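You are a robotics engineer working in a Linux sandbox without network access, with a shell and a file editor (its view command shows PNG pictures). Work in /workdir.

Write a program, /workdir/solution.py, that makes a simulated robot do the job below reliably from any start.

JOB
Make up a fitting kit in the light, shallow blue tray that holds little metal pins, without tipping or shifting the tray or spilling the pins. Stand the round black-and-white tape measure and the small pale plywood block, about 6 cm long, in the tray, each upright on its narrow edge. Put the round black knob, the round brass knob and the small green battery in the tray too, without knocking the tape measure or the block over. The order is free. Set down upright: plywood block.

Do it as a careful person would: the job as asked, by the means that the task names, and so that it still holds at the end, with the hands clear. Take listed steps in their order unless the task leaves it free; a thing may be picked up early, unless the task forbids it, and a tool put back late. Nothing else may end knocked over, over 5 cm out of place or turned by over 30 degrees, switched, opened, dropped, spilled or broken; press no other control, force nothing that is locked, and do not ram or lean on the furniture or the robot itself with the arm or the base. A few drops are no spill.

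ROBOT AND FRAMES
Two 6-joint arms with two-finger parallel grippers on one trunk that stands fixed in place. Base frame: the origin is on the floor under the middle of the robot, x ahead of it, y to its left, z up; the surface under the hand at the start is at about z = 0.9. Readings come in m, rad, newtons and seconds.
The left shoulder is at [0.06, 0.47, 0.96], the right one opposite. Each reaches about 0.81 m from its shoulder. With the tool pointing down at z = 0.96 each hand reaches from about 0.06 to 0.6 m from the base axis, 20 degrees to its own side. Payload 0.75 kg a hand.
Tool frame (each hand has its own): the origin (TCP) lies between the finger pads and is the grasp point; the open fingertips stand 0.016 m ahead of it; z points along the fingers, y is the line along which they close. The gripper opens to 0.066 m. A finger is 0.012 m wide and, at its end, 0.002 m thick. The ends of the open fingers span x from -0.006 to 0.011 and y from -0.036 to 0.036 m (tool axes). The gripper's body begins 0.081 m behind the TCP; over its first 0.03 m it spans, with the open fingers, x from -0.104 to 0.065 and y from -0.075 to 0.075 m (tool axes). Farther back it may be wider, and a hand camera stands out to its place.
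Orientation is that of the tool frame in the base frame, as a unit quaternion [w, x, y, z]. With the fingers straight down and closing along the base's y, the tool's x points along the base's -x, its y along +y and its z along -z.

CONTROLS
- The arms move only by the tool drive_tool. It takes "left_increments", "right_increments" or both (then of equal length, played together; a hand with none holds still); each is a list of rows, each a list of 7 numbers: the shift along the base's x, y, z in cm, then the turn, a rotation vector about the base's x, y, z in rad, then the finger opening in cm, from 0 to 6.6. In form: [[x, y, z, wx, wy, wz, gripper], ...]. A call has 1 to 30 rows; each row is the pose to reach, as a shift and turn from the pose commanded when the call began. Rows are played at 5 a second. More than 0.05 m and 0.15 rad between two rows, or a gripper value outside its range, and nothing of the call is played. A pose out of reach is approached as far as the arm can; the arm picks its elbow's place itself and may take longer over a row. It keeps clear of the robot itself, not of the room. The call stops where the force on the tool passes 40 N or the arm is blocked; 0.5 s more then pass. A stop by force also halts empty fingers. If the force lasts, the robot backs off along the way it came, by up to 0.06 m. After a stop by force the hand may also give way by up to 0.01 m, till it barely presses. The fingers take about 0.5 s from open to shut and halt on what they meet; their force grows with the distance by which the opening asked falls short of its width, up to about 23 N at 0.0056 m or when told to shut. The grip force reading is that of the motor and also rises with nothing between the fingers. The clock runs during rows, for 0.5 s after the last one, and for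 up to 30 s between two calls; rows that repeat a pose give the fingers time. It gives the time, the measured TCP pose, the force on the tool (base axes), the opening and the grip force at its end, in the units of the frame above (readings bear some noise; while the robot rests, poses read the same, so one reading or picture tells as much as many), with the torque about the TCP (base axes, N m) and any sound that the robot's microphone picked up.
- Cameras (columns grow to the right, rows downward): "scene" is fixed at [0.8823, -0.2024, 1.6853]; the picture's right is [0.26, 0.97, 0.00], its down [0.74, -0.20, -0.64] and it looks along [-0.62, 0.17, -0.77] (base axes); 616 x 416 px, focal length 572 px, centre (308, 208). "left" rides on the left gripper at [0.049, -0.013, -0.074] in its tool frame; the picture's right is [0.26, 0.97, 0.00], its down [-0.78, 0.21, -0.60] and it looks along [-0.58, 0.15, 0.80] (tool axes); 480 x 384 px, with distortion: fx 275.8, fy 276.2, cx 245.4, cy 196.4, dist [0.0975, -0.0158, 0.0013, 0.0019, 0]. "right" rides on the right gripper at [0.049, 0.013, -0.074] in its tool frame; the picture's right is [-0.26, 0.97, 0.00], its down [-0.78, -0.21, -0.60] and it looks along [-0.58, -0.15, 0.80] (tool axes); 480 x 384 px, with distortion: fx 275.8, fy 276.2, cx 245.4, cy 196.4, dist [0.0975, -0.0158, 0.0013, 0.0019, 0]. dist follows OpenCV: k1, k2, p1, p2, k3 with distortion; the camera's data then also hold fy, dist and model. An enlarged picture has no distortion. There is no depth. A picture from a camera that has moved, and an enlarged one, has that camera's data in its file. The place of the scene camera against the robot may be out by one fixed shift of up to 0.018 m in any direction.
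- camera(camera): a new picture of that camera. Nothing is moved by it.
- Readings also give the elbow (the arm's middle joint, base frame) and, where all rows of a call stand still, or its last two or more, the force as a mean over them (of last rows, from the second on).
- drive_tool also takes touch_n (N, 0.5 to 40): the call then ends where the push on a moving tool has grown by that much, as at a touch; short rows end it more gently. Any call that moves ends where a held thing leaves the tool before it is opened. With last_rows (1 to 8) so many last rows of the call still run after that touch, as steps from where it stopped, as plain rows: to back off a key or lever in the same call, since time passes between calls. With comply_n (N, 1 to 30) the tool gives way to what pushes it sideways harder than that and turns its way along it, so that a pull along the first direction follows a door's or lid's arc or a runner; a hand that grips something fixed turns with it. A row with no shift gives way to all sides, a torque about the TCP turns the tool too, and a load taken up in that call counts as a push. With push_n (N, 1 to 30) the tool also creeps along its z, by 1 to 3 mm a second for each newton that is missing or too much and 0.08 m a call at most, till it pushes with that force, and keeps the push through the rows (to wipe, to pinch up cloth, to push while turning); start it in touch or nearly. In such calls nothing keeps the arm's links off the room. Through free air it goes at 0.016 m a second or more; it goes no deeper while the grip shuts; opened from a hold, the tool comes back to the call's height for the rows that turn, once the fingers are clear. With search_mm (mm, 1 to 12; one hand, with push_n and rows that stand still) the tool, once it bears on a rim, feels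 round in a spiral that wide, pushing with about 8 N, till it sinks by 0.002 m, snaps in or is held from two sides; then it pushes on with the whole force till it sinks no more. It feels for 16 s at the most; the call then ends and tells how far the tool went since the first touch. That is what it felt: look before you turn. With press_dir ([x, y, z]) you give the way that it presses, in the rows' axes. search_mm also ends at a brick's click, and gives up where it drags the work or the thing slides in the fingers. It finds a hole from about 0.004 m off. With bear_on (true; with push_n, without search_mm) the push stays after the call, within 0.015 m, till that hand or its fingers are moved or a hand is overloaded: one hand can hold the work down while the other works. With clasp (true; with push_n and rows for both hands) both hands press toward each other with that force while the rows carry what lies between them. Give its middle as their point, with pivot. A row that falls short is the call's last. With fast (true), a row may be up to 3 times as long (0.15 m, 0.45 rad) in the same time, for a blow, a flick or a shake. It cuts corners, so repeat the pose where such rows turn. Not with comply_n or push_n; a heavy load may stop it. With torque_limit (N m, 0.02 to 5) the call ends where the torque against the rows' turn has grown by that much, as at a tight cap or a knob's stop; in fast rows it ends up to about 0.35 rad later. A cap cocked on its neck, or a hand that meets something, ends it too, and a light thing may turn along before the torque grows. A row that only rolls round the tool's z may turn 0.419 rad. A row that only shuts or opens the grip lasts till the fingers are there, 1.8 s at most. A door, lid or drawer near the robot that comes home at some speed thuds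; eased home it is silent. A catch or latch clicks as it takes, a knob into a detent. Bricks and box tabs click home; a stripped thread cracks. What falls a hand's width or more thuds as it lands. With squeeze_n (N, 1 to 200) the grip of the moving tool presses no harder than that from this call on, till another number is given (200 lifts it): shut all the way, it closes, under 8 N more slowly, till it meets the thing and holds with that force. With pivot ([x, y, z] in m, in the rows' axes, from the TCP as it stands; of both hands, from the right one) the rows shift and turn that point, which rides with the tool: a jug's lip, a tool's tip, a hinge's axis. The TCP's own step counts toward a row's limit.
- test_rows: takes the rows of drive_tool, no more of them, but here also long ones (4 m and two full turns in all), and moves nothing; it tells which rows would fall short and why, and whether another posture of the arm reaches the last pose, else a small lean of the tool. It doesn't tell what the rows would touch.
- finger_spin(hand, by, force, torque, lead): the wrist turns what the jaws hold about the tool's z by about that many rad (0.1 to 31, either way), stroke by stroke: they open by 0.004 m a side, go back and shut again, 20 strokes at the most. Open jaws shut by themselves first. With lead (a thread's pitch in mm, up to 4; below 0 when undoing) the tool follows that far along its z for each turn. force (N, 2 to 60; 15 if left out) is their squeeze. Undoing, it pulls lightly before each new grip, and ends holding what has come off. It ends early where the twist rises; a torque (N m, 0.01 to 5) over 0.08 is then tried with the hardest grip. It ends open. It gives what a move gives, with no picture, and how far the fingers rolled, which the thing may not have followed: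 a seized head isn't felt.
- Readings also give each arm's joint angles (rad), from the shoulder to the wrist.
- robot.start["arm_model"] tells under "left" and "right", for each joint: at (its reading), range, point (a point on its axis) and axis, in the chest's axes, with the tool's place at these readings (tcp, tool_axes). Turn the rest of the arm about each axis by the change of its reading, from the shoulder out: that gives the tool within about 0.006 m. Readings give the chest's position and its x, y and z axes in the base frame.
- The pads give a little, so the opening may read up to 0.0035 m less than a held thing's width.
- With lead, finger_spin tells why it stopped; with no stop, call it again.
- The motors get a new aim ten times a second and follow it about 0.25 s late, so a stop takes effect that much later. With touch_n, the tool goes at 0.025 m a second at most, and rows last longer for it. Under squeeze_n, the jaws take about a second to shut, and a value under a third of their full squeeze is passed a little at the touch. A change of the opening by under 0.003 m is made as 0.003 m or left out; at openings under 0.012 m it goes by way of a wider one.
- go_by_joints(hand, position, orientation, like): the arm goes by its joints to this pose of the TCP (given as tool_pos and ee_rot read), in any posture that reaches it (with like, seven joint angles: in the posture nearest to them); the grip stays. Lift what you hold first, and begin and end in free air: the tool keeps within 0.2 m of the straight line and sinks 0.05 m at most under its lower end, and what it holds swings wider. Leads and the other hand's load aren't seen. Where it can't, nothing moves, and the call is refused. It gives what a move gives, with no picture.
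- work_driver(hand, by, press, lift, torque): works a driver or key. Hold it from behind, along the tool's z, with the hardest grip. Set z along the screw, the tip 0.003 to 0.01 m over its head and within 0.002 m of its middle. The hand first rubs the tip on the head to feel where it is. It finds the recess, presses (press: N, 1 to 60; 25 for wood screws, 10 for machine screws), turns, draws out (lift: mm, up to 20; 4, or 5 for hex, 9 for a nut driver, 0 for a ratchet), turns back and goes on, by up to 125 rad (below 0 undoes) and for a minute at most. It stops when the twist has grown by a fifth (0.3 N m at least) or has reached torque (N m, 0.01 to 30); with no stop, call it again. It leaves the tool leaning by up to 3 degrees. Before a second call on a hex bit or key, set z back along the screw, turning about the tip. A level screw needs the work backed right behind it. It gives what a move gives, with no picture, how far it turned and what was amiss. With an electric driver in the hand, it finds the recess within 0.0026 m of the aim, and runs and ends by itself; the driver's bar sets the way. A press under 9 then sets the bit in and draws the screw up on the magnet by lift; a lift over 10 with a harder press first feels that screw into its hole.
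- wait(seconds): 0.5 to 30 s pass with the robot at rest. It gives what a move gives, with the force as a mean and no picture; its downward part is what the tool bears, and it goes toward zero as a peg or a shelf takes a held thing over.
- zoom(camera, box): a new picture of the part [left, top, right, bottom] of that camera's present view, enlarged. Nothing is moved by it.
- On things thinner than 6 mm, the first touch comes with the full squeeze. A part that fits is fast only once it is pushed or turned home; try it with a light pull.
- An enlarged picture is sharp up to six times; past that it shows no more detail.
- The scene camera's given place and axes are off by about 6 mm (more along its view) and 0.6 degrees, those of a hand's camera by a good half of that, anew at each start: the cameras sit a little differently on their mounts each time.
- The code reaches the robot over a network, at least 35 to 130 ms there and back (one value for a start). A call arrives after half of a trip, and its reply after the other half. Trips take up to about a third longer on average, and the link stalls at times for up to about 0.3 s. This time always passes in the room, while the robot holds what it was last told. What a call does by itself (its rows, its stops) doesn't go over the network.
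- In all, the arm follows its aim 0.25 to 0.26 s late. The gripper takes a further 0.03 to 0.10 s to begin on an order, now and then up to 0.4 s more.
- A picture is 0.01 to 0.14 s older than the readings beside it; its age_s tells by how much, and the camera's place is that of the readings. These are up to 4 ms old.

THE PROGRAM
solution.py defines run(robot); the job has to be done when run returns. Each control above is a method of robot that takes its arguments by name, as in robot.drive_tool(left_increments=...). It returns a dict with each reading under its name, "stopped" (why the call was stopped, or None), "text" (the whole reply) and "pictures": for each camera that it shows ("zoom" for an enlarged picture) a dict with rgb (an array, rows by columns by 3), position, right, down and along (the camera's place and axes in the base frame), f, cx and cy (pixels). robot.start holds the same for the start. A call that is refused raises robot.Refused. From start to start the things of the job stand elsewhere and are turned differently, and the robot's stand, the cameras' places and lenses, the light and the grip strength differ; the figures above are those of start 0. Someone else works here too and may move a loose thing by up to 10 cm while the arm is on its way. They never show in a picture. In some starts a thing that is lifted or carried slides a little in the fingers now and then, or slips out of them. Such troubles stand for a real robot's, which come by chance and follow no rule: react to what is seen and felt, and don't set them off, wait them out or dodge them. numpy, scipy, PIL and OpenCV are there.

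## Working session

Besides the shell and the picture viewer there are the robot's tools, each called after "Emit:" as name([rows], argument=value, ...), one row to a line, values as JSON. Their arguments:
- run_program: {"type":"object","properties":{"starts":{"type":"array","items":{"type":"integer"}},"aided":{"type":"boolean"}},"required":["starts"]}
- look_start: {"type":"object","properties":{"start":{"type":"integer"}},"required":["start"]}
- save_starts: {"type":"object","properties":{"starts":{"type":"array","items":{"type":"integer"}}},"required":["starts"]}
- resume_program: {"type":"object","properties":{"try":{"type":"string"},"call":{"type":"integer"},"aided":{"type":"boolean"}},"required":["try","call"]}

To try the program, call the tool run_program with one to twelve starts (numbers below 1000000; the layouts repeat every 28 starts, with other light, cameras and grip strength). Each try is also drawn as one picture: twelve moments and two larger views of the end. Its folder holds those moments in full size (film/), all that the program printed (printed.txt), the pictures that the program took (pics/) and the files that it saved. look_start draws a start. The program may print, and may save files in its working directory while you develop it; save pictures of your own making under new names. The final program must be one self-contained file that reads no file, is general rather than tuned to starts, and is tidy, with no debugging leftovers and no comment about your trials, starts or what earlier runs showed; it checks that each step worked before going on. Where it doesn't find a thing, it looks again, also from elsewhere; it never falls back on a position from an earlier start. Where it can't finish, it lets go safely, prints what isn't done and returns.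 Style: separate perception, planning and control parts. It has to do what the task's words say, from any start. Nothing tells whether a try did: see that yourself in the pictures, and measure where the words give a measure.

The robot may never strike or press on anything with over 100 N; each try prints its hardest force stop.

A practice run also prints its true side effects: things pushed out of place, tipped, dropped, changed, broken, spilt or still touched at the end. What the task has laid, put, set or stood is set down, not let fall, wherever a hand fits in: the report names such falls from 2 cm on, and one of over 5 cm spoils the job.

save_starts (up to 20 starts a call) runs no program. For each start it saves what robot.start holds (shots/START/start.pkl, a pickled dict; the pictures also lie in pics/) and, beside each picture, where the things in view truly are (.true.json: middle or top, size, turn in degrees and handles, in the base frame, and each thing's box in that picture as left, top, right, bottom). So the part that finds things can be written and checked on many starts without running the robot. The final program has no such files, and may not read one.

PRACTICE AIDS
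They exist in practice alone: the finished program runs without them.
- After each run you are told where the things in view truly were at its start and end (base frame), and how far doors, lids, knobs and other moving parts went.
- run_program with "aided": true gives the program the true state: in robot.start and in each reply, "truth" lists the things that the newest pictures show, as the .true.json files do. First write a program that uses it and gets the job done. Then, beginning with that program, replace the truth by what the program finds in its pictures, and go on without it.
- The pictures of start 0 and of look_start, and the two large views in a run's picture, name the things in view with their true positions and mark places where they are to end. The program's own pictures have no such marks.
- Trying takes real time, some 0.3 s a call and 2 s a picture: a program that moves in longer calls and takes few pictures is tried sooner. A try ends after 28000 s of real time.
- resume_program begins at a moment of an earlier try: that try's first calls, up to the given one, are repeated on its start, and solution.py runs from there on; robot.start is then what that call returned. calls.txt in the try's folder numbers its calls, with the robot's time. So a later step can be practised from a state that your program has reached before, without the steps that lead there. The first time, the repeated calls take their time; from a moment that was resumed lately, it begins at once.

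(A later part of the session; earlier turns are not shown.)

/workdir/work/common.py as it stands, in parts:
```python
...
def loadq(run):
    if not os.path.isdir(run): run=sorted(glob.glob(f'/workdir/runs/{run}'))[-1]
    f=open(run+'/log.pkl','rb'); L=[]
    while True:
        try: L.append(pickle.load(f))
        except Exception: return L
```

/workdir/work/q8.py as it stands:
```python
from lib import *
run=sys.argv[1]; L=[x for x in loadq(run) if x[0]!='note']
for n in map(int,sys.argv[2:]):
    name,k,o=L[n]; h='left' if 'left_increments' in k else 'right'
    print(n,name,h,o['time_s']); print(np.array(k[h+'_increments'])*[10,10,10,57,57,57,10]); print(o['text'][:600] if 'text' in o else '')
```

Emit:
run_program(starts=[218,219,225,224,229,230,232,233,236], aided=true)

```text
start 218: the program ran to its end; ended at 579 s after 387 calls; force stops 3, the hardest at 40 N; side effects: none; picture: runs/016_start218/film.png
truly, at the start (base frame, m): tape measure middle [0.482, -0.316, 0.933], turned -54.0 degrees; hardware tray top [0.544, -0.032, 0.903], turned 170.0 degrees; plywood sample middle [0.497, 0.112, 0.925], turned 124.0 degrees; fresh battery middle [0.402, 0.271, 0.908], turned 124.0 degrees; hardware tray middle [0.544, -0.032, 0.917], turned 172.0 degrees; black knob middle [0.461, -0.196, 0.916], turned -166.0 degrees; cabinet knob middle [0.365, -0.355, 0.916], turned 42.0 degrees; shelf pin middle [0.489, 0.021, 0.906], turned -162.0 degrees; shelf pin middle [0.484, -0.007, 0.906], turned 172.0 degrees; shelf pin middle [0.523, 0.015, 0.906], turned -171.0 degrees; shelf pin middle [0.518, -0.012, 0.906], turned -164.0 degrees; shelf pin middle [0.557, 0.009, 0.906], turned -174.0 degrees; shelf pin middle [0.552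, -0.018, 0.906], turned -164.0 degrees; shelf pin middle [0.591, 0.004, 0.906], turned 166.0 degrees; shelf pin middle [0.586, -0.024, 0.906], turned 145.0 degrees; shelf pin middle [0.581, -0.052, 0.906], turned 167.0 degrees
truly, at the end (base frame, m): tape measure middle [0.488, -0.047, 0.937], turned -7.0 degrees; plywood sample middle [0.556, -0.058, 0.929], turned 41.0 degrees; fresh battery middle [0.562, -0.012, 0.917], turned 128.0 degrees; hardware tray middle [0.544, -0.032, 0.917], turned 172.0 degrees; black knob middle [0.502, 0.004, 0.92], turned -146.0 degrees; cabinet knob middle [0.605, -0.012, 0.92], turned 118.0 degrees; small drawer front middle [0.45, 0.69, 0.909], turned 180.0 degrees; face frame rail middle [0.51, -0.725, 0.909], turned -90.0 degrees; face frame rail middle [0.51, -0.8, 0.909], turned -90.0 degrees; wood screw middle [0.647, -0.51, 0.927], slid to 0.0 (shut 0.0, open 0.014); wood screw middle [0.645, -0.39, 0.927], slid to 0.0 (shut 0.0, open 0.014)
truly, parts that move: wood screw slides from 0 (shut) to 14 (open) mm: 0 at the start, 0 to 0 on the way, 0 at the end
The kit is complete.
real 1012 cpu 114

start 219: the program ran to its end; ended at 653 s after 468 calls; force stops 0; side effects: none; picture: runs/016_start219/film.png
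truly, at the start (base frame, m): tape measure middle [0.401, -0.15, 0.933], turned 98.0 degrees; hardware tray top [0.52, 0.084, 0.903], turned 166.0 degrees; plywood sample middle [0.5, 0.23, 0.925], turned -64.0 degrees; fresh battery middle [0.384, 0.258, 0.908], turned -10.0 degrees; hardware tray middle [0.52, 0.084, 0.917], turned 168.0 degrees; black knob middle [0.377, -0.042, 0.916], turned -151.0 degrees; cabinet knob middle [0.536, -0.115, 0.916], turned 64.0 degrees; shelf pin middle [0.469, 0.141, 0.906], turned -166.0 degrees; shelf pin middle [0.462, 0.114, 0.906], turned 167.0 degrees; shelf pin middle [0.503, 0.133, 0.906], turned -176.0 degrees; shelf pin middle [0.496, 0.106, 0.906], turned -169.0 degrees; shelf pin middle [0.536, 0.124, 0.906], turned -178.0 degrees; shelf pin middle [0.529, 0.097, 0.906], turned -168.0 degrees; shelf pin middle [0.57, 0.116, 0.906], turned 161.0 degrees; shelf pin middle [0.563, 0.089, 0.906], turned 140.0 degrees; shelf pin middle [0.556, 0.062, 0.906], turned 163.0 degrees
truly, at the end (base frame, m): tape measure middle [0.471, 0.069, 0.937], turned -178.0 degrees; plywood sample middle [0.532, 0.06, 0.929], turned -167.0 degrees; fresh battery middle [0.571, 0.092, 0.917], turned 2.0 degrees; hardware tray middle [0.521, 0.083, 0.917], turned 168.0 degrees; black knob middle [0.573, 0.038, 0.92], turned 175.0 degrees; cabinet knob middle [0.481, 0.124, 0.92], turned -38.0 degrees; small drawer front middle [0.45, 0.74, 0.909], turned 180.0 degrees; face frame rail middle [0.51, -0.675, 0.909], turned -90.0 degrees; face frame rail middle [0.51, -0.75, 0.909], turned -90.0 degrees; wood screw middle [0.647, -0.46, 0.927], slid to 0.0 (shut 0.0, open 0.014)
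truly, parts that move: wood screw slides from 0 (shut) to 14 (open) mm: 0 at the start, 0 to 0 on the way, 0 at the end
Setback: the black knob slipped out of the fingers.
Setback: the black knob is no longer where it was.
The kit is complete.
real 1117 cpu 137

start 225: the program ran to its end; ended at 497 s after 341 calls; force stops 1, the hardest at 40 N; side effects: none; picture: runs/016_start225/film.png
truly, at the start (base frame, m): tape measure middle [0.456, -0.129, 0.933], turned 138.0 degrees; hardware tray top [0.435, 0.091, 0.903], turned 37.0 degrees; plywood sample middle [0.479, 0.25, 0.925], turned 94.0 degrees; fresh battery middle [0.408, 0.314, 0.908], turned 81.0 degrees; hardware tray middle [0.435, 0.091, 0.917], turned 39.0 degrees; black knob middle [0.433, -0.227, 0.916], turned 36.0 degrees; cabinet knob middle [0.54, -0.331, 0.916], turned 120.0 degrees; shelf pin middle [0.367, 0.057, 0.906], turned 35.0 degrees; shelf pin middle [0.395, 0.077, 0.906], turned 34.0 degrees; shelf pin middle [0.384, 0.034, 0.906], turned 36.0 degrees; shelf pin middle [0.412, 0.055, 0.906], turned 11.0 degrees; shelf pin middle [0.401, 0.012, 0.906], turned 15.0 degrees; shelf pin middle [0.439, 0.076, 0.906], turned 63.0 degrees; shelf pin middle [0.429, 0.033, 0.906], turned 32.0 degrees; shelf pin middle [0.456, 0.053, 0.906], turned 53.0 degrees; shelf pin middle [0.467, 0.096, 0.906], turned 63.0 degrees
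truly, at the end (base frame, m): tape measure middle [0.458, 0.139, 0.937], turned -149.0 degrees; hardware tray top [0.435, 0.091, 0.903], turned 37.0 degrees; plywood sample middle [0.374, 0.085, 0.929], turned -51.0 degrees; fresh battery middle [0.48, 0.092, 0.916], turned -156.0 degrees; hardware tray middle [0.435, 0.091, 0.917], turned 39.0 degrees; black knob middle [0.423, 0.084, 0.92], turned 11.0 degrees; cabinet knob middle [0.408, 0.04, 0.92], turned 140.0 degrees; small drawer front middle [0.45, 0.74, 0.909], turned -180.0 degrees; face frame rail middle [0.51, -0.675, 0.909], turned -90.0 degrees; face frame rail middle [0.51, -0.75, 0.909], turned -90.0 degrees; wood screw middle [0.647, -0.46, 0.927], slid to 0.0 (shut 0.0, open 0.014); oak block middle [0.67, 0.74, 0.932], turned -180.0 degrees
truly, parts that move: wood screw slides from 0 (shut) to 14 (open) mm: 0 at the start, 0 to 0 on the way, 0 at the end
The kit is complete.
real 915 cpu 104

start 224: the program ran to its end; ended at 448 s after 330 calls; force stops 0; side effects: tape measure tipped; tape measure was dropped, not set down; tape measure was let fall 6 cm into its place; picture: runs/016_start224/film.png
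truly, at the start (base frame, m): tape measure middle [0.443, -0.253, 0.933], turned 163.0 degrees; hardware tray top [0.456, 0.005, 0.903], turned -153.0 degrees; plywood sample middle [0.384, 0.183, 0.925], turned -168.0 degrees; fresh battery middle [0.423, 0.283, 0.908], turned -116.0 degrees; hardware tray middle [0.456, 0.005, 0.917], turned -151.0 degrees; black knob middle [0.317, -0.15, 0.916], turned 166.0 degrees; cabinet knob middle [0.464, -0.326, 0.916], turned 20.0 degrees; shelf pin middle [0.38, 0.014, 0.906], turned -125.0 degrees; shelf pin middle [0.411, 0.03, 0.906], turned -135.0 degrees; shelf pin middle [0.393, -0.01, 0.906], turned -151.0 degrees; shelf pin middle [0.442, 0.046, 0.906], turned -137.0 degrees; shelf pin middle [0.424, 0.005, 0.906], turned -127.0 degrees; shelf pin middle [0.454, 0.021, 0.906], turned -127.0 degrees; shelf pin middle [0.472, 0.062, 0.906], turned -157.0 degrees; shelf pin middle [0.485, 0.037, 0.906], turned -179.0 degrees; face frame rail middle [0.46, -0.725, 0.909], turned -90.0 degrees
truly, at the end (base frame, m): tape measure middle [0.418, -0.319, 0.916], turned 146.0 degrees; hardware tray top [0.461, 0.007, 0.903], turned -153.0 degrees; plywood sample middle [0.414, -0.048, 0.929], turned -160.0 degrees; fresh battery middle [0.491, 0.046, 0.917], turned -62.0 degrees; hardware tray middle [0.461, 0.007, 0.917], turned -151.0 degrees; black knob middle [0.521, 0.002, 0.917], turned 177.0 degrees; cabinet knob middle [0.4, 0.01, 0.92], turned 57.0 degrees; small drawer front middle [0.4, 0.69, 0.909], turned 180.0 degrees; face frame rail middle [0.46, -0.725, 0.909], turned -90.0 degrees; face frame rail middle [0.46, -0.8, 0.909], turned -90.0 degrees; wood screw middle [0.597, -0.51, 0.927], slid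 to 0.0 (shut 0.0, open 0.014); oak block middle [0.62, 0.69, 0.932], turned -180.0 degrees; wood screw middle [0.595, -0.39, 0.927], slid to 0.0 (shut 0.0, open 0.014); drawer side middle [0.595, -0.39, 0.913], turned 91.0 degrees
truly, parts that move: wood screw slides from 0 (shut) to 14 (open) mm: 0 at the start, 0 to 0 on the way, 0 at the end
toppling tape measure 
Setback: the tape measure slipped out of the fingers.
Not done: tape measure.
real 865 cpu 117

start 229: the program ran to its end; ended at 446 s after 324 calls; force stops 0; side effects: ply sample tipped; picture: runs/016_start229/film.png
truly, at the start (base frame, m): tape measure middle [0.514, -0.19, 0.933], turned -125.0 degrees; hardware tray top [0.39, 0.019, 0.903], turned 56.0 degrees; plywood sample middle [0.526, 0.169, 0.925], turned -84.0 degrees; fresh battery middle [0.523, 0.281, 0.908], turned -142.0 degrees; hardware tray middle [0.39, 0.019, 0.917], turned 58.0 degrees; black knob middle [0.442, -0.207, 0.916], turned -17.0 degrees; cabinet knob middle [0.466, -0.275, 0.916], turned -72.0 degrees; shelf pin middle [0.357, -0.007, 0.906], turned 53.0 degrees; shelf pin middle [0.337, -0.035, 0.906], turned 54.0 degrees; shelf pin middle [0.419, 0.035, 0.906], turned 82.0 degrees; shelf pin middle [0.38, -0.023, 0.906], turned 30.0 degrees; shelf pin middle [0.438, 0.063, 0.906], turned 57.0 degrees; shelf pin middle [0.36, -0.051, 0.906], turned 55.0 degrees; shelf pin middle [0.461, 0.047, 0.906], turned 84.0 degrees; shelf pin middle [0.384, -0.067, 0.906], turned 33.0 degrees; face frame rail middle [0.51, -0.675, 0.909], turned -90.0 degrees
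truly, at the end (base frame, m): tape measure middle [0.395, 0.076, 0.937], turned -112.0 degrees; plywood sample middle [0.335, -0.015, 0.916], turned 155.0 degrees; fresh battery middle [0.433, 0.047, 0.917], turned 68.0 degrees; hardware tray middle [0.391, 0.02, 0.917], turned 58.0 degrees; black knob middle [0.387, -0.035, 0.92], turned 96.0 degrees; cabinet knob middle [0.385, 0.007, 0.92], turned -60.0 degrees; small drawer front middle [0.45, 0.74, 0.909], turned -180.0 degrees; face frame rail middle [0.51, -0.675, 0.909], turned -90.0 degrees; face frame rail middle [0.51, -0.75, 0.909], turned -90.0 degrees; wood screw middle [0.647, -0.46, 0.927], slid to 0.0 (shut 0.0, open 0.014); oak block middle [0.67, 0.74, 0.932], turned -180.0 degrees
truly, parts that move: wood screw slides from 0 (shut) to 14 (open) mm: 0 at the start, 0 to 0 on the way, 0 at the end
toppling plywood block over the tray
Setback: the plywood block slipped out of the fingers.
Not done: plywood block.
real 856 cpu 103

start 230: the program ran to its end; ended at 401 s after 268 calls; force stops 0; side effects: none; picture: runs/016_start230/film.png
truly, at the start (base frame, m): tape measure middle [0.39, -0.229, 0.933], turned -106.0 degrees; hardware tray top [0.449, 0.001, 0.903], turned -5.0 degrees; plywood sample middle [0.409, 0.195, 0.925], turned 42.0 degrees; fresh battery middle [0.495, 0.344, 0.908], turned 174.0 degrees; hardware tray middle [0.449, 0.001, 0.917], turned -3.0 degrees; black knob middle [0.331, -0.129, 0.916], turned 2.0 degrees; cabinet knob middle [0.301, -0.317, 0.916], turned 73.0 degrees; shelf pin middle [0.376, 0.02, 0.906], turned -6.0 degrees; shelf pin middle [0.373, -0.008, 0.906], turned -5.0 degrees; shelf pin middle [0.41, 0.017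, 0.906], turned -8.0 degrees; shelf pin middle [0.371, -0.036, 0.906], turned -27.0 degrees; shelf pin middle [0.408, -0.011, 0.906], turned -30.0 degrees; shelf pin middle [0.405, -0.038, 0.906], turned -9.0 degrees; shelf pin middle [0.442, -0.013, 0.906], turned 21.0 degrees; shelf pin middle [0.44, -0.041, 0.906], turned 11.0 degrees; shelf pin middle [0.476, -0.016, 0.906], turned 21.0 degrees
truly, at the end (base frame, m): tape measure middle [0.39, -0.229, 0.933], turned -106.0 degrees; hardware tray top [0.449, 0.002, 0.903], turned -5.0 degrees; plywood sample middle [0.45, 0.024, 0.929], turned 72.0 degrees; fresh battery middle [0.405, -0.018, 0.917], turned 86.0 degrees; hardware tray middle [0.449, 0.002, 0.917], turned -3.0 degrees; black knob middle [0.513, 0.034, 0.92], turned -139.0 degrees; cabinet knob middle [0.462, -0.032, 0.92], turned 126.0 degrees; face frame rail middle [0.46, -0.725, 0.909], turned -90.0 degrees; face frame rail middle [0.46, -0.8, 0.909], turned -90.0 degrees; wood screw middle [0.597, -0.51, 0.927], slid to 0.0 (shut 0.0, open 0.014); wood screw middle [0.595, -0.39, 0.927], slid to 0.0 (shut 0.0, open 0.014); drawer side middle [0.595, -0.39, 0.913], turned 91.0 degrees
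truly, parts that move: wood screw slides from 0 (shut) to 14 (open) mm: 0 at the start, 0 to 0 on the way, 0 at the end
toppling plywood block over the tray
Setback: the plywood block slipped out of the fingers.
Not done: tape measure.
real 764 cpu 114

start 232: the program ran to its end; ended at 648 s after 433 calls; force stops 0; side effects: ply sample tipped; picture: runs/016_start232/film.png
truly, at the start (base frame, m): tape measure middle [0.374, -0.231, 0.933], turned -165.0 degrees; hardware tray top [0.495, 0.028, 0.903], turned 5.0 degrees; plywood sample middle [0.432, 0.355, 0.925], turned 103.0 degrees; fresh battery middle [0.409, 0.29, 0.908], turned 168.0 degrees; hardware tray middle [0.495, 0.028, 0.917], turned 7.0 degrees; black knob middle [0.334, 0.046, 0.916], turned 161.0 degrees; cabinet knob middle [0.495, -0.259, 0.916], turned -50.0 degrees; shelf pin middle [0.419, 0.034, 0.906], turned 3.0 degrees; shelf pin middle [0.422, 0.006, 0.906], turned 5.0 degrees; shelf pin middle [0.454, 0.037, 0.906], turned 2.0 degrees; shelf pin middle [0.456, 0.009, 0.906], turned -20.0 degrees; shelf pin middle [0.491, 0.013, 0.906], turned 31.0 degrees; shelf pin middle [0.525, 0.016, 0.906], turned 31.0 degrees; shelf pin middle [0.559, 0.019, 0.906], turned 7.0 degrees; shelf pin middle [0.562, -0.009, 0.906], turned 33.0 degrees; wood screw middle [0.593, -0.17, 0.927], slid to 0.0 (shut 0.0, open 0.014)
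truly, at the end (base frame, m): tape measure middle [0.536, 0.06, 0.937], turned -152.0 degrees; hardware tray top [0.496, 0.029, 0.903], turned 5.0 degrees; plywood sample middle [0.443, 0.059, 0.929], turned 98.0 degrees; fresh battery middle [0.447, -0.002, 0.917], turned 159.0 degrees; hardware tray middle [0.496, 0.029, 0.917], turned 7.0 degrees; black knob middle [0.549, 0.002, 0.92], turned 141.0 degrees; cabinet knob middle [0.478, 0.03, 0.92], turned -149.0 degrees; face frame rail middle [0.46, -0.625, 0.909], turned -90.0 degrees; face frame rail middle [0.46, -0.7, 0.909], turned -90.0 degrees; small drawer front middle [0.4, 0.79, 0.909], turned 180.0 degrees; oak block middle [0.62, 0.79, 0.932], turned -180.0 degrees; bored cabinet door middle [0.64, 0.4, 0.909], turned -90.0 degrees
truly, parts that move: wood screw slides from 0 (shut) to 14 (open) mm: 0 at the start, 0 to 0 on the way, 0 at the end
toppling plywood block 
Setback: the plywood block slipped out of the fingers.
The kit is complete.
real 1101 cpu 125

start 233: the program ran to its end; ended at 776 s after 542 calls; force stops 0; side effects: ply sample tipped; picture: runs/016_start233/film.png
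truly, at the start (base frame, m): tape measure middle [0.391, -0.246, 0.933], turned 101.0 degrees; hardware tray top [0.509, 0.053, 0.903], turned -97.0 degrees; plywood sample middle [0.393, 0.18, 0.925], turned -17.0 degrees; fresh battery middle [0.418, 0.311, 0.908], turned 75.0 degrees; hardware tray middle [0.509, 0.053, 0.917], turned -95.0 degrees; black knob middle [0.332, -0.159, 0.916], turned -42.0 degrees; cabinet knob middle [0.477, -0.33, 0.916], turned -177.0 degrees; shelf pin middle [0.467, 0.064, 0.906], turned -82.0 degrees; shelf pin middle [0.472, 0.099, 0.906], turned -102.0 degrees; shelf pin middle [0.463, 0.03, 0.906], turned -79.0 degrees; shelf pin middle [0.476, 0.133, 0.906], turned -120.0 degrees; shelf pin middle [0.458, -0.004, 0.906], turned -69.0 degrees; shelf pin middle [0.499, 0.095, 0.906], turned -123.0 degrees; shelf pin middle [0.495, 0.061, 0.906], turned -72.0 degrees; shelf pin middle [0.49, 0.026, 0.906], turned -72.0 degrees; shelf pin middle [0.504, 0.129, 0.906], turned -98.0 degrees
truly, at the end (base frame, m): tape measure middle [0.533, 0.006, 0.937], turned 69.0 degrees; hardware tray top [0.51, 0.052, 0.903], turned -98.0 degrees; plywood sample middle [0.552, 0.1, 0.929], turned 1.0 degrees; fresh battery middle [0.502, 0.108, 0.917], turned -176.0 degrees; hardware tray middle [0.51, 0.052, 0.917], turned -96.0 degrees; black knob middle [0.513, 0.067, 0.92], turned -62.0 degrees; cabinet knob middle [0.473, 0.006, 0.92], turned 133.0 degrees; face frame rail middle [0.46, -0.625, 0.909], turned -90.0 degrees; face frame rail middle [0.46, -0.7, 0.909], turned -90.0 degrees; wood screw middle [0.597, -0.41, 0.927], slid to 0.0 (shut 0.0, open 0.014); bored cabinet door middle [0.64, 0.4, 0.909], turned -90.0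 degrees
truly, parts that move: wood screw slides from 0 (shut) to 14 (open) mm: 0 at the start, 0 to 0 on the way, 0 at the end
Setback: the tape measure slipped out of the fingers.
toppling plywood block 
Setback: the plywood block slipped out of the fingers.
The kit is complete.
real 1325 cpu 151

start 236: the program ran to its end; ended at 598 s after 425 calls; force stops 0; side effects: ply sample tipped; picture: runs/016_start236/film.png
truly, at the start (base frame, m): tape measure middle [0.48, -0.188, 0.933], turned -100.0 degrees; hardware tray top [0.365, 0.028, 0.903], turned -171.0 degrees; plywood sample middle [0.472, 0.208, 0.925], turned 15.0 degrees; fresh battery middle [0.381, 0.369, 0.908], turned 180.0 degrees; hardware tray middle [0.365, 0.028, 0.917], turned -169.0 degrees; black knob middle [0.502, -0.092, 0.916], turned -46.0 degrees; cabinet knob middle [0.454, -0.283, 0.916], turned 50.0 degrees; shelf pin middle [0.296, 0.061, 0.906], turned -143.0 degrees; shelf pin middle [0.33, 0.066, 0.906], turned -153.0 degrees; shelf pin middle [0.3, 0.033, 0.906], turned -170.0 degrees; shelf pin middle [0.334, 0.039, 0.906], turned -146.0 degrees; shelf pin middle [0.364, 0.071, 0.906], turned -156.0 degrees; shelf pin middle [0.368, 0.044, 0.906], turned -146.0 degrees; shelf pin middle [0.398, 0.076, 0.906], turned -176.0 degrees; shelf pin middle [0.403, 0.049, 0.906], turned 163.0 degrees; shelf pin middle [0.407, 0.021, 0.906], turned -175.0 degrees
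truly, at the end (base frame, m): tape measure middle [0.323, -0.001, 0.937], turned -164.0 degrees; hardware tray top [0.366, 0.029, 0.903], turned -172.0 degrees; plywood sample middle [0.41, -0.005, 0.929], turned -79.0 degrees; fresh battery middle [0.411, 0.054, 0.917], turned 128.0 degrees; hardware tray middle [0.366, 0.029, 0.917], turned -170.0 degrees; black knob middle [0.313, 0.052, 0.92], turned 66.0 degrees; cabinet knob middle [0.381, 0.026, 0.92], turned 81.0 degrees; face frame rail middle [0.46, -0.675, 0.909], turned -90.0 degrees; face frame rail middle [0.46, -0.75, 0.909], turned -90.0 degrees; wood screw middle [0.595, -0.34, 0.927], slid to 0.0 (shut 0.0, open 0.014)
truly, parts that move: wood screw slides from 0 (shut) to 14 (open) mm: 0 at the start, 0 to 0 on the way, 0 at the end
toppling plywood block 
Setback: the plywood block slipped out of the fingers.
The kit is complete.
real 1018 cpu 124
```

```bash
cd /workdir/work; python summ.py '016_start21*' '016_start225' '016_start229' '016_start23*' | cut -c1-300 | grep -E "^0|STOP\(|ply|tape"; python - <<'E'
import sys; sys.path.insert(0,'.')
from lib import *
for s in (218,225):
    L=[x for x in loadq(f'../runs/016_start{s}') if x[0]!='note']
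    for n,(name,k,o) in enumerate(L):
        if name=='drive_tool' and o['stopped']:
            h='left' if 'left_increments' in k else 'right'
            print(s,n,h,o[h+'_tool_pos'],o[h+'_wrist_force'],o[h+'_joint angles'],o['stopped'][:90])
for s in (229,232,233,236):
    L=[x for x in loadq(f'../runs/016_start{s}') if x[0]!='note']
    print(s,[t for t in L[-1][2]['truth'] if t['name'].startswith('ply')])
E
```

```text
016_start218 
   #219 ply l50 c[2.4,2.2,3.1] w16.8 #253:STOP(the force on the tool passed i) #255:STOP(the force on the tool passed i) #263:STOP(the force on the tool passed i) drop[0 0 1]t0>0 
   #334 tape r40 c[1.8] w31.6 drop[0 0 0]t1>1
016_start219 
   #60 blk l45 c[1.7,1.5,4.3,1.7,2.6] #77:search(blk,True,0) w30.8 #84:STOP(the held thing left the tool; ) drop[0 0 0]t0>0 
   #353 ply l40 c[2.1,1.8] w17.0 drop[0 0 1]t1>1 
   #408 tape l50 c[1.7] w31.6 drop[0 0 0]t0>0
016_start225 
   #119 tape l55 c[1.4,1.3,2.3,1.9] w31.5 drop[0 0 0]t0>0 
   #178 blk r35 c[1.1,2.1,1.9] w29.1 #209:STOP(: the force on the tool passed) drop[0 0 0]t1>1 
   #287 ply l0 c[1.7] w16.7 drop[0 0 0]t0>0
016_start229 
   #173 ply l10 c[2.2,1.8,0.7] w16.8 #199:BRS[2,1,0,0,0] drop[0 0 0]t83>83 -plys208 #210:search(ply,True,1) 
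   #271 tape r40 c[0.6] w31.6 drop[0 0 0]t1>1
016_start230 
   #225 ply l30 c[0.7,8.2] w16.7 drop[0 0 0]t0>0 #263:search(ply,True,0)
016_start232 
   #227 tape r50 c[1.8,3.2] w31.6 drop[ 0 1 -1]t0>0 
   #281 ply l45 c[3.4] w16.8 drop[0 0 0]t90>90 -plys312 #314:search(ply,True,1) 
   #320 ply l55 STOPOVER c[3.4] #336:PLY[-1,0,0,-179,0] w58.8 drop[0 0 0]t179>179 
   #370 ply l10 c[3.4] w16.8 drop[0 0 0]t180>180
016_start233 
   #296 tape r50 c[1.1,2.8] w31.7 #318:STOP( the held thing left the tool;) drop[0 0 0]t1>1 -tapes325 #332:search(tape,True,0) 
   #339 tape r50 c[1.1,2.8] w31.7 drop[0 0 0]t5>5 #379:TAPE[1,2,-3,0,-4] 
   #392 ply l45 c[2.9] w16.8 drop[0 0 0]t90>90 -plys426 #428:search(ply,True,1) 
   #434 ply l55 STOPOVER c[2.9] -plyl440 #451:PLY[0,0,0,42,0] w58.9 drop[1 0 1]t180>179 
   #487 ply l45 c[2.8] -brsl494 w16.8 drop[-1 0 0]t180>180
016_start236 
   #230 ply l25 c[3.0,0.3] w58.8 drop[0 0 0]t90>90 -plys260 #263:search(ply,True,1) 
   #269 ply l55 STOPOVER c[3.0,0.3] #286:PLY[0,1,0,90,0] w58.8 drop[0 0 0]t180>180 
   #321 ply l25 c[3.0,0.3] w58.8 drop[0 0 0]t179>180 
   #372 tape r15 c[0.3] w31.6 drop[1 0 0]t2>2 #411:TAPE[-1,0,-2,0,-1]
218 253 left [0.5571, -0.0513, 1.0014] [15.2, -14.4, 6.0] [0.789, 0.876, 0.0, 0.618, 0.101, 0.778, -0.113] stopped in row 3 (left hand): the force on the tool passed its limit at 40 N (the readings
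218 255 left [0.5563, -0.0514, 0.9867] [16.6, -17.7, 6.0] [0.796, 0.88, 0.0, 0.653, 0.073, 0.752, -0.091] stopped in row 9 (left hand): the force on the tool passed its limit at 40 N (the readings
218 263 left [0.5577, -0.0523, 0.9482] [-4.1, 4.7, -0.9] [0.791, 0.885, 0.0, 0.778, 0.115, 0.609, -0.127] stopped in row 8 (left hand): the force on the tool passed its limit at 40 N (the readings
225 209 right [0.422, 0.0816, 1.0158] [-1.5, -2.0, -0.9] [1.052, 0.782, 0.0, 0.632, -0.23, 1.148, 0.293] stopped in row 13 (right hand): the force on the tool passed its limit at 40 N (the readin
229 [{'name': 'plywood sample', 'centre': [0.335, -0.015, 0.916], 'size': [0.018, 0.06, 0.05], 'yaw': 155.0, 'tilt': 83, 'foot_top_z': [0.904, 0.929]}]
232 [{'name': 'plywood sample', 'centre': [0.443, 0.059, 0.929], 'size': [0.018, 0.06, 0.05], 'yaw': 98.0, 'tilt': 180, 'foot_top_z': [0.904, 0.954]}]
233 [{'name': 'plywood sample', 'centre': [0.552, 0.1, 0.929], 'size': [0.018, 0.06, 0.05], 'yaw': 1.0, 'tilt': 180, 'foot_top_z': [0.904, 0.954]}]
236 [{'name': 'plywood sample', 'centre': [0.41, -0.005, 0.929], 'size': [0.018, 0.06, 0.05], 'yaw': -79.0, 'tilt': 180, 'foot_top_z': [0.904, 0.954]}]
```

```bash
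cd /workdir/work; python summ.py '016_start224' | cut -c1-300; python summ.py '016_*' '014_*' '011_*' | grep -E "TRAY" | cut -c1-200
```

```text
016_start224 
   #59 brs r20 c[1.2,1.1,1.0,2.3,0.3] w28.9 #97:TRAY[1,2,0,0,0] #98:TRAY[3,1,0,0,0] drop[0 0 0]t0>0 
   #114 bat l20 c[1.1,0.9,2.3,0.3] w25.1 drop[0 0 0]t1>1 
   #166 blk l40 c[1.0,2.5,0.3] #181:search(blk,True,0) #186:BLK[-1,0,0,0,2] w28.9 #208:BRS[2,0,0,0,0] drop[ 0 -1 0]t52>52 #210:BLK[-6,-4,-3,0,18] -blks220 #226:search(blk,True,1) 
   #229 ply l30 c[2.3,1.2] w16.7 drop[0 1 0]t0>0 
   #283 tape r30 c[1.5] w31.5 drop[0 0 0]t90>90 -tapes315 #322:search(tape,True,2)
   #59 brs r20 c[1.2,1.1,1.0,2.3,0.3] w28.9 #97:TRAY[1,2,0,0,0] #98:TRAY[3,1,0,0,0] drop[0 0 0]t0>0 
   #68 brs r20 c[0.5,1.0,2.3,1.6,0.7] w28.4 #105:TRAY[1,2,0,0,0] drop[0 0 0]t0>0 
   #226 brs r20 c[1.0,2.0] w29.1 #267:BAT[1,2,0,-1,-1] #267:TRAY[1,2,0,0,0] drop[ 0 -1 0]t1>1 
   #169 tape r55 c[2.0,2.2,2.0] w31.6 #208:TRAY[2,-1,0,0,0] drop[0 0 0]t1>1 
   #438 tape l35 c[2.0] w31.7 #476:TRAY[2,-1,0,0,0] drop[0 0 0]t0>0
   #171 brs r30 c[4.8,3.0,2.5,2.6] w28.7 #213:TRAY[2,2,0,0,0] drop[1 0 0]t0>0 #214:BLK[2,1,0,0,0] 
   #222 bat l30 c[1.8,2.1,6.2] w25.0 #260:TRAY[2,-1,0,0,0] drop[0 0 0]t1>0 
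   #123 blk r35 c[1.6,1.4,3.3,0.9] #139:BLK[0,-1,1,0,3] w29.3 #163:TRAY[1,2,0,-1,0] drop[ 0 -1 0]t1>1 
```

```bash
cd /workdir/work; python ana.py ../runs/016_start224 92 102 truth,transfer,release,open,move,drive | cut -c1-170; python q8.py ../runs/016_start224 96 97 98 | grep -E "^ *\[|^9"; echo; python ana.py ../runs/014_start216 204 210 truth,release,move,drive | cut -c1-170;  python ana.py ../runs/016_start224 184 210 truth,release,load | cut -c1-170
```

```text
#92 TRUE brass knob [399.  11. 932.  58.   1.] d [  1.   2. -37.   0.   1.]
#92 drive right 12 [400.    5.2 951. ] [-0.5 -1.8 -0.6] 0.0289 None
#92 move right 0.05 [395.3   8.  943.1] err [-0.2  1.3  1.   0.1 -0.1  0.1]
#95 TRUE brass knob [398.  10. 926.  58.   1.] d [-1. -1. -6.  0.  0.]
#95 drive right 6 [399.6   4.4 944.5] [-9.4 -8.3 -4.5] 0.0289 None
#95 move right 0.04 [395.    7.1 936.8] err [-0.5  0.5  0.8  0.1  0.   0.1]
#96 TRUE brass knob [399.  10. 922.  58.   0.] d [ 1.  0. -4.  0. -1.]
#96 drive right 7 [400.2   4.8 940.1] [-15.8 -17.8  -6.7] 0.0289 None
#96 move right 0.02 [395.    7.2 931.7] err [-0.5  0.6  2.2  0.2 -0.   0.1]
#97 TRUE tray [ 457.    7.  917. -151.    0.] d [1. 2. 0. 0. 0.]
#97 TRUE brass knob [398.  10. 920.  58.   0.] d [-1.  0. -2.  0.  0.]
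#97 drive right 7 [399.5   5.3 937.7] [-8.5 -8.5 -1.2] 0.0289 None
#97 move right 0.02 [394.2   7.8 929.5] err [-1.2  1.2  3.   0.5 -0.1  0.1]
#98 TRUE tray [ 460.    8.  917. -151.    0.] d [3. 1. 0. 0. 0.]
#98 drive right 7 [399.8   5.8 936.9] [-5.4 -4.6 -0.8] 0.0285 None
#98 move right 0.02 [395.2   8.  929.3] err [-0.3  1.4  5.8  0.8 -0.5 -0.1]
#98 release brass knob [395.5  10.5 901.6] mid [395.3  10.3 917.6] tilt 0.9 w 28.5 slide 
#99 drive right 2 [399.7   5.6 936.9] [-8.8 -9.4 -4.5] 0.0281 None
#100 drive right 3 [399.8   6.6 937.2] [7.2 8.5 3.9] 0.0414 None
#100 open right 40.9 41.4
#101 drive right 8 [399.    5.3 964.6] [-15.1 -17.7  -7.1] 0.0414 None
#101 move right 0.05 [394.2   8.1 956.8] err [-0.9 -0.6  2.3 -0.  -0.3  0.1]
#102 drive right 23 [ 397.     4.7 1020.3] [2.2 3.7 3.1] 0.0414 None
#102 move right 0.05 [ 394.     8.  1012.4] err [-0.2 -0.1  1.9 -0.1 -0.2 -0.1]
96 drive_tool right 152.5
[[ -1.4  -0.7 -11.5  -0.8   0.7   0.1   0. ]
 [ -1.2  -0.8 -13.1  -0.8   0.7   0.1   0. ]
 [ -0.8  -1.  -17.3  -0.9   0.7  -0.    0. ]
 [ -0.7  -1.1 -18.9  -0.9   0.7  -0.1   0. ]
 [ -0.7  -1.1 -18.9  -0.9   0.7  -0.1   0. ]
 [ -0.7  -1.1 -18.9  -0.9   0.7  -0.1   0. ]
 [  0.3   0.2  -6.7  -0.   -0.   -0.1   0. ]]
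97 drive_tool right 154.5
[[ -1.4  -0.9 -10.1  -0.7   0.7   0.    0. ]
 [ -1.3  -1.  -11.3  -0.8   0.7  -0.    0. ]
 [ -0.4  -1.8 -14.5  -1.1   0.6  -0.1   0. ]
 [ -0.3  -1.9 -15.7  -1.1   0.6  -0.    0. ]
 [ -0.3  -1.9 -15.7  -1.1   0.6  -0.    0. ]
 [ -0.3  -1.9 -15.7  -1.1   0.6  -0.    0. ]
 [  0.2  -0.1  -3.1  -0.   -0.   -0.1   0. ]]
98 drive_tool right 156.5
[[ -1.5  -0.6  -8.8  -0.6   0.4   0.    0. ]
 [ -1.3  -0.9 -10.2  -0.7   0.5   0.    0. ]
 [  0.7  -2.4 -13.6  -0.9   0.5  -0.2   0. ]
 [  1.   -2.6 -14.9  -1.    0.5  -0.2   0. ]
 [  1.   -2.6 -14.9  -1.    0.5  -0.2   0. ]
 [  1.   -2.6 -14.9  -1.    0.5  -0.2   0. ]
 [  0.3   0.1  -2.4   0.   -0.1  -0.    0. ]]

#204 TRUE tape measure [ 445.  143.  983. -140.    0.] d [1. 0. 3. 0. 0.]
#204 drive right 6 [450.7 129.7 991.1] [-3.3 -9.8 -7.3] 0.0316 None
#204 move right 0.04 [442.6 137.7 999.1] err [-0.   0.4  0.1  0.1  0.  -0.3]
#205 TRUE tape measure [ 445.  143.  945. -140.    1.] d [  0.   0. -38.   0.   1.]
#205 drive right 15 [451.7 128.7 953.6] [ 7.5 16.9 -1. ] 0.0316 None
#205 move right 0.05 [443.  137.5 961.2] err [ 0.4  0.2 -3.  -0.3  0.1  0.1]
#207 TRUE tape measure [ 445.  143.  944. -140.    1.] d [ 0.  0. -1.  0.  0.]
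#208 TRUE tape measure [ 446.  142.  938. -140.    0.] d [ 1. -1. -6.  0. -1.]
#208 TRUE battery [372.  71. 917. 126.   0.] d [0. 1. 0. 0. 0.]
#208 TRUE tray [413. 108. 917.  17.   0.] d [1. 0. 0. 0. 0.]
#208 drive right 8 [453.8 127.6 946.3] [-3.2 -6.9 -2.2] 0.0316 None
#208 move right 0.02 [444.8 136.  952.8] err [ 1.5 -1.5  0.9 -0.  -0.1 -0.4]
#209 TRUE tape measure [ 446.  143.  938. -140.    1.] d [0. 1. 0. 0. 1.]
#209 drive right 7 [453.8 128.4 946.1] [ 4.1 11.4  1.5] 0.0316 None
#209 move right 0.02 [445.  137.1 953.1] err [ 1.7 -0.4  4.1  0.1 -0.4 -0. ]
#209 release tape measure [448.3 140.1 903.4] mid [447.4 139.5 937.8] tilt 1.3 w 31.6 slide 
#210 TRUE tape measure [ 446.  143.  938. -139.    1.] d [0. 0. 0. 1. 0.]
#210 drive right 2 [453.8 128.8 946.2] [ -7.5 -14.1  -4. ] 0.0316 None
#186 TRUE black knob [ 316. -150.  916.  166.    2.] d [-1.  0.  0.  0.  2.]
#187 TRUE black knob [ 316. -150.  966.  166.    4.] d [ 0.  0. 50.  0.  2.]
#189 load black knob [ 311.3 -154.2  949.9] mid [ 311.  -154.2  965.9] tilt 0.9 w 28.5 slide [-0.   0.6 -0.6 -0.5 -0.2  0.8]
#190 TRUE black knob [ 316. -151.  974.  165.    4.] d [ 0. -1.  8. -1.  0.]
#191 TRUE black knob [ 523.    8.  963. -164.   47.] d [ 207.  159.  -11. -329.   43.]
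#192 TRUE black knob [ 524.    8.  963. -164.   47.] d [1. 0. 0. 0. 0.]
#193 load black knob [521.9   1.6 955.8] mid [521.8   1.5 971.8] tilt 0.4 w 27.0 slide [ 0. -0.  0. -0.  0. -0.]
#194 TRUE black knob [ 524.    7.  963. -164.   47.] d [ 0. -1.  0.  0.  0.]
#195 TRUE black knob [ 524.    8.  963. -164.   47.] d [0. 1. 0. 0. 0.]
#200 TRUE black knob [ 524.    9.  954. -163.   47.] d [ 0.  1. -9.  1.  0.]
#201 TRUE black knob [ 524.    9.  922. -163.   47.] d [  0.   0. -32.   0.   0.]
#203 load black knob [523.4   2.9 915.4] mid [523.3   2.9 931.4] tilt 0.2 w 27.0 slide [ 0.  0.  0. -0. -0.  0.]
#204 TRUE black knob [ 525.    8.  921. -163.   48.] d [ 1. -1. -1.  0.  1.]
#206 TRUE black knob [ 526.    8.  921. -162.   48.] d [1. 0. 0. 1. 0.]
#206 TRUE brass knob [399.  10. 920.  58.   0.] d [1. 0. 0. 0. 0.]
#207 TRUE black knob [ 526.    8.  920. -162.   50.] d [ 0.  0. -1.  0.  2.]
#208 TRUE battery [491.  46. 917. -62.   0.] d [ 1. -1.  0.  0.  0.]
#208 TRUE tray [ 461.    7.  917. -151.    0.] d [ 1. -1.  0.  0.  0.]
#208 TRUE black knob [ 527.    7.  920. -161.   52.] d [ 1. -1.  0.  1.  2.]
#208 TRUE brass knob [400.  10. 920.  57.   0.] d [ 1.  0.  0. -1.  0.]
#208 release black knob [525.5   0.3 913. ] mid [525.2   0.5 929. ] tilt 1.4 w 26.6 slide 
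#209 TRUE black knob [ 527.    6.  920. -160.   52.] d [ 0. -1.  0.  1.  0.]
#210 TRUE black knob [521.   2. 917. 178.  70.] d [ -6.  -4.  -3. 338.  18.]
```

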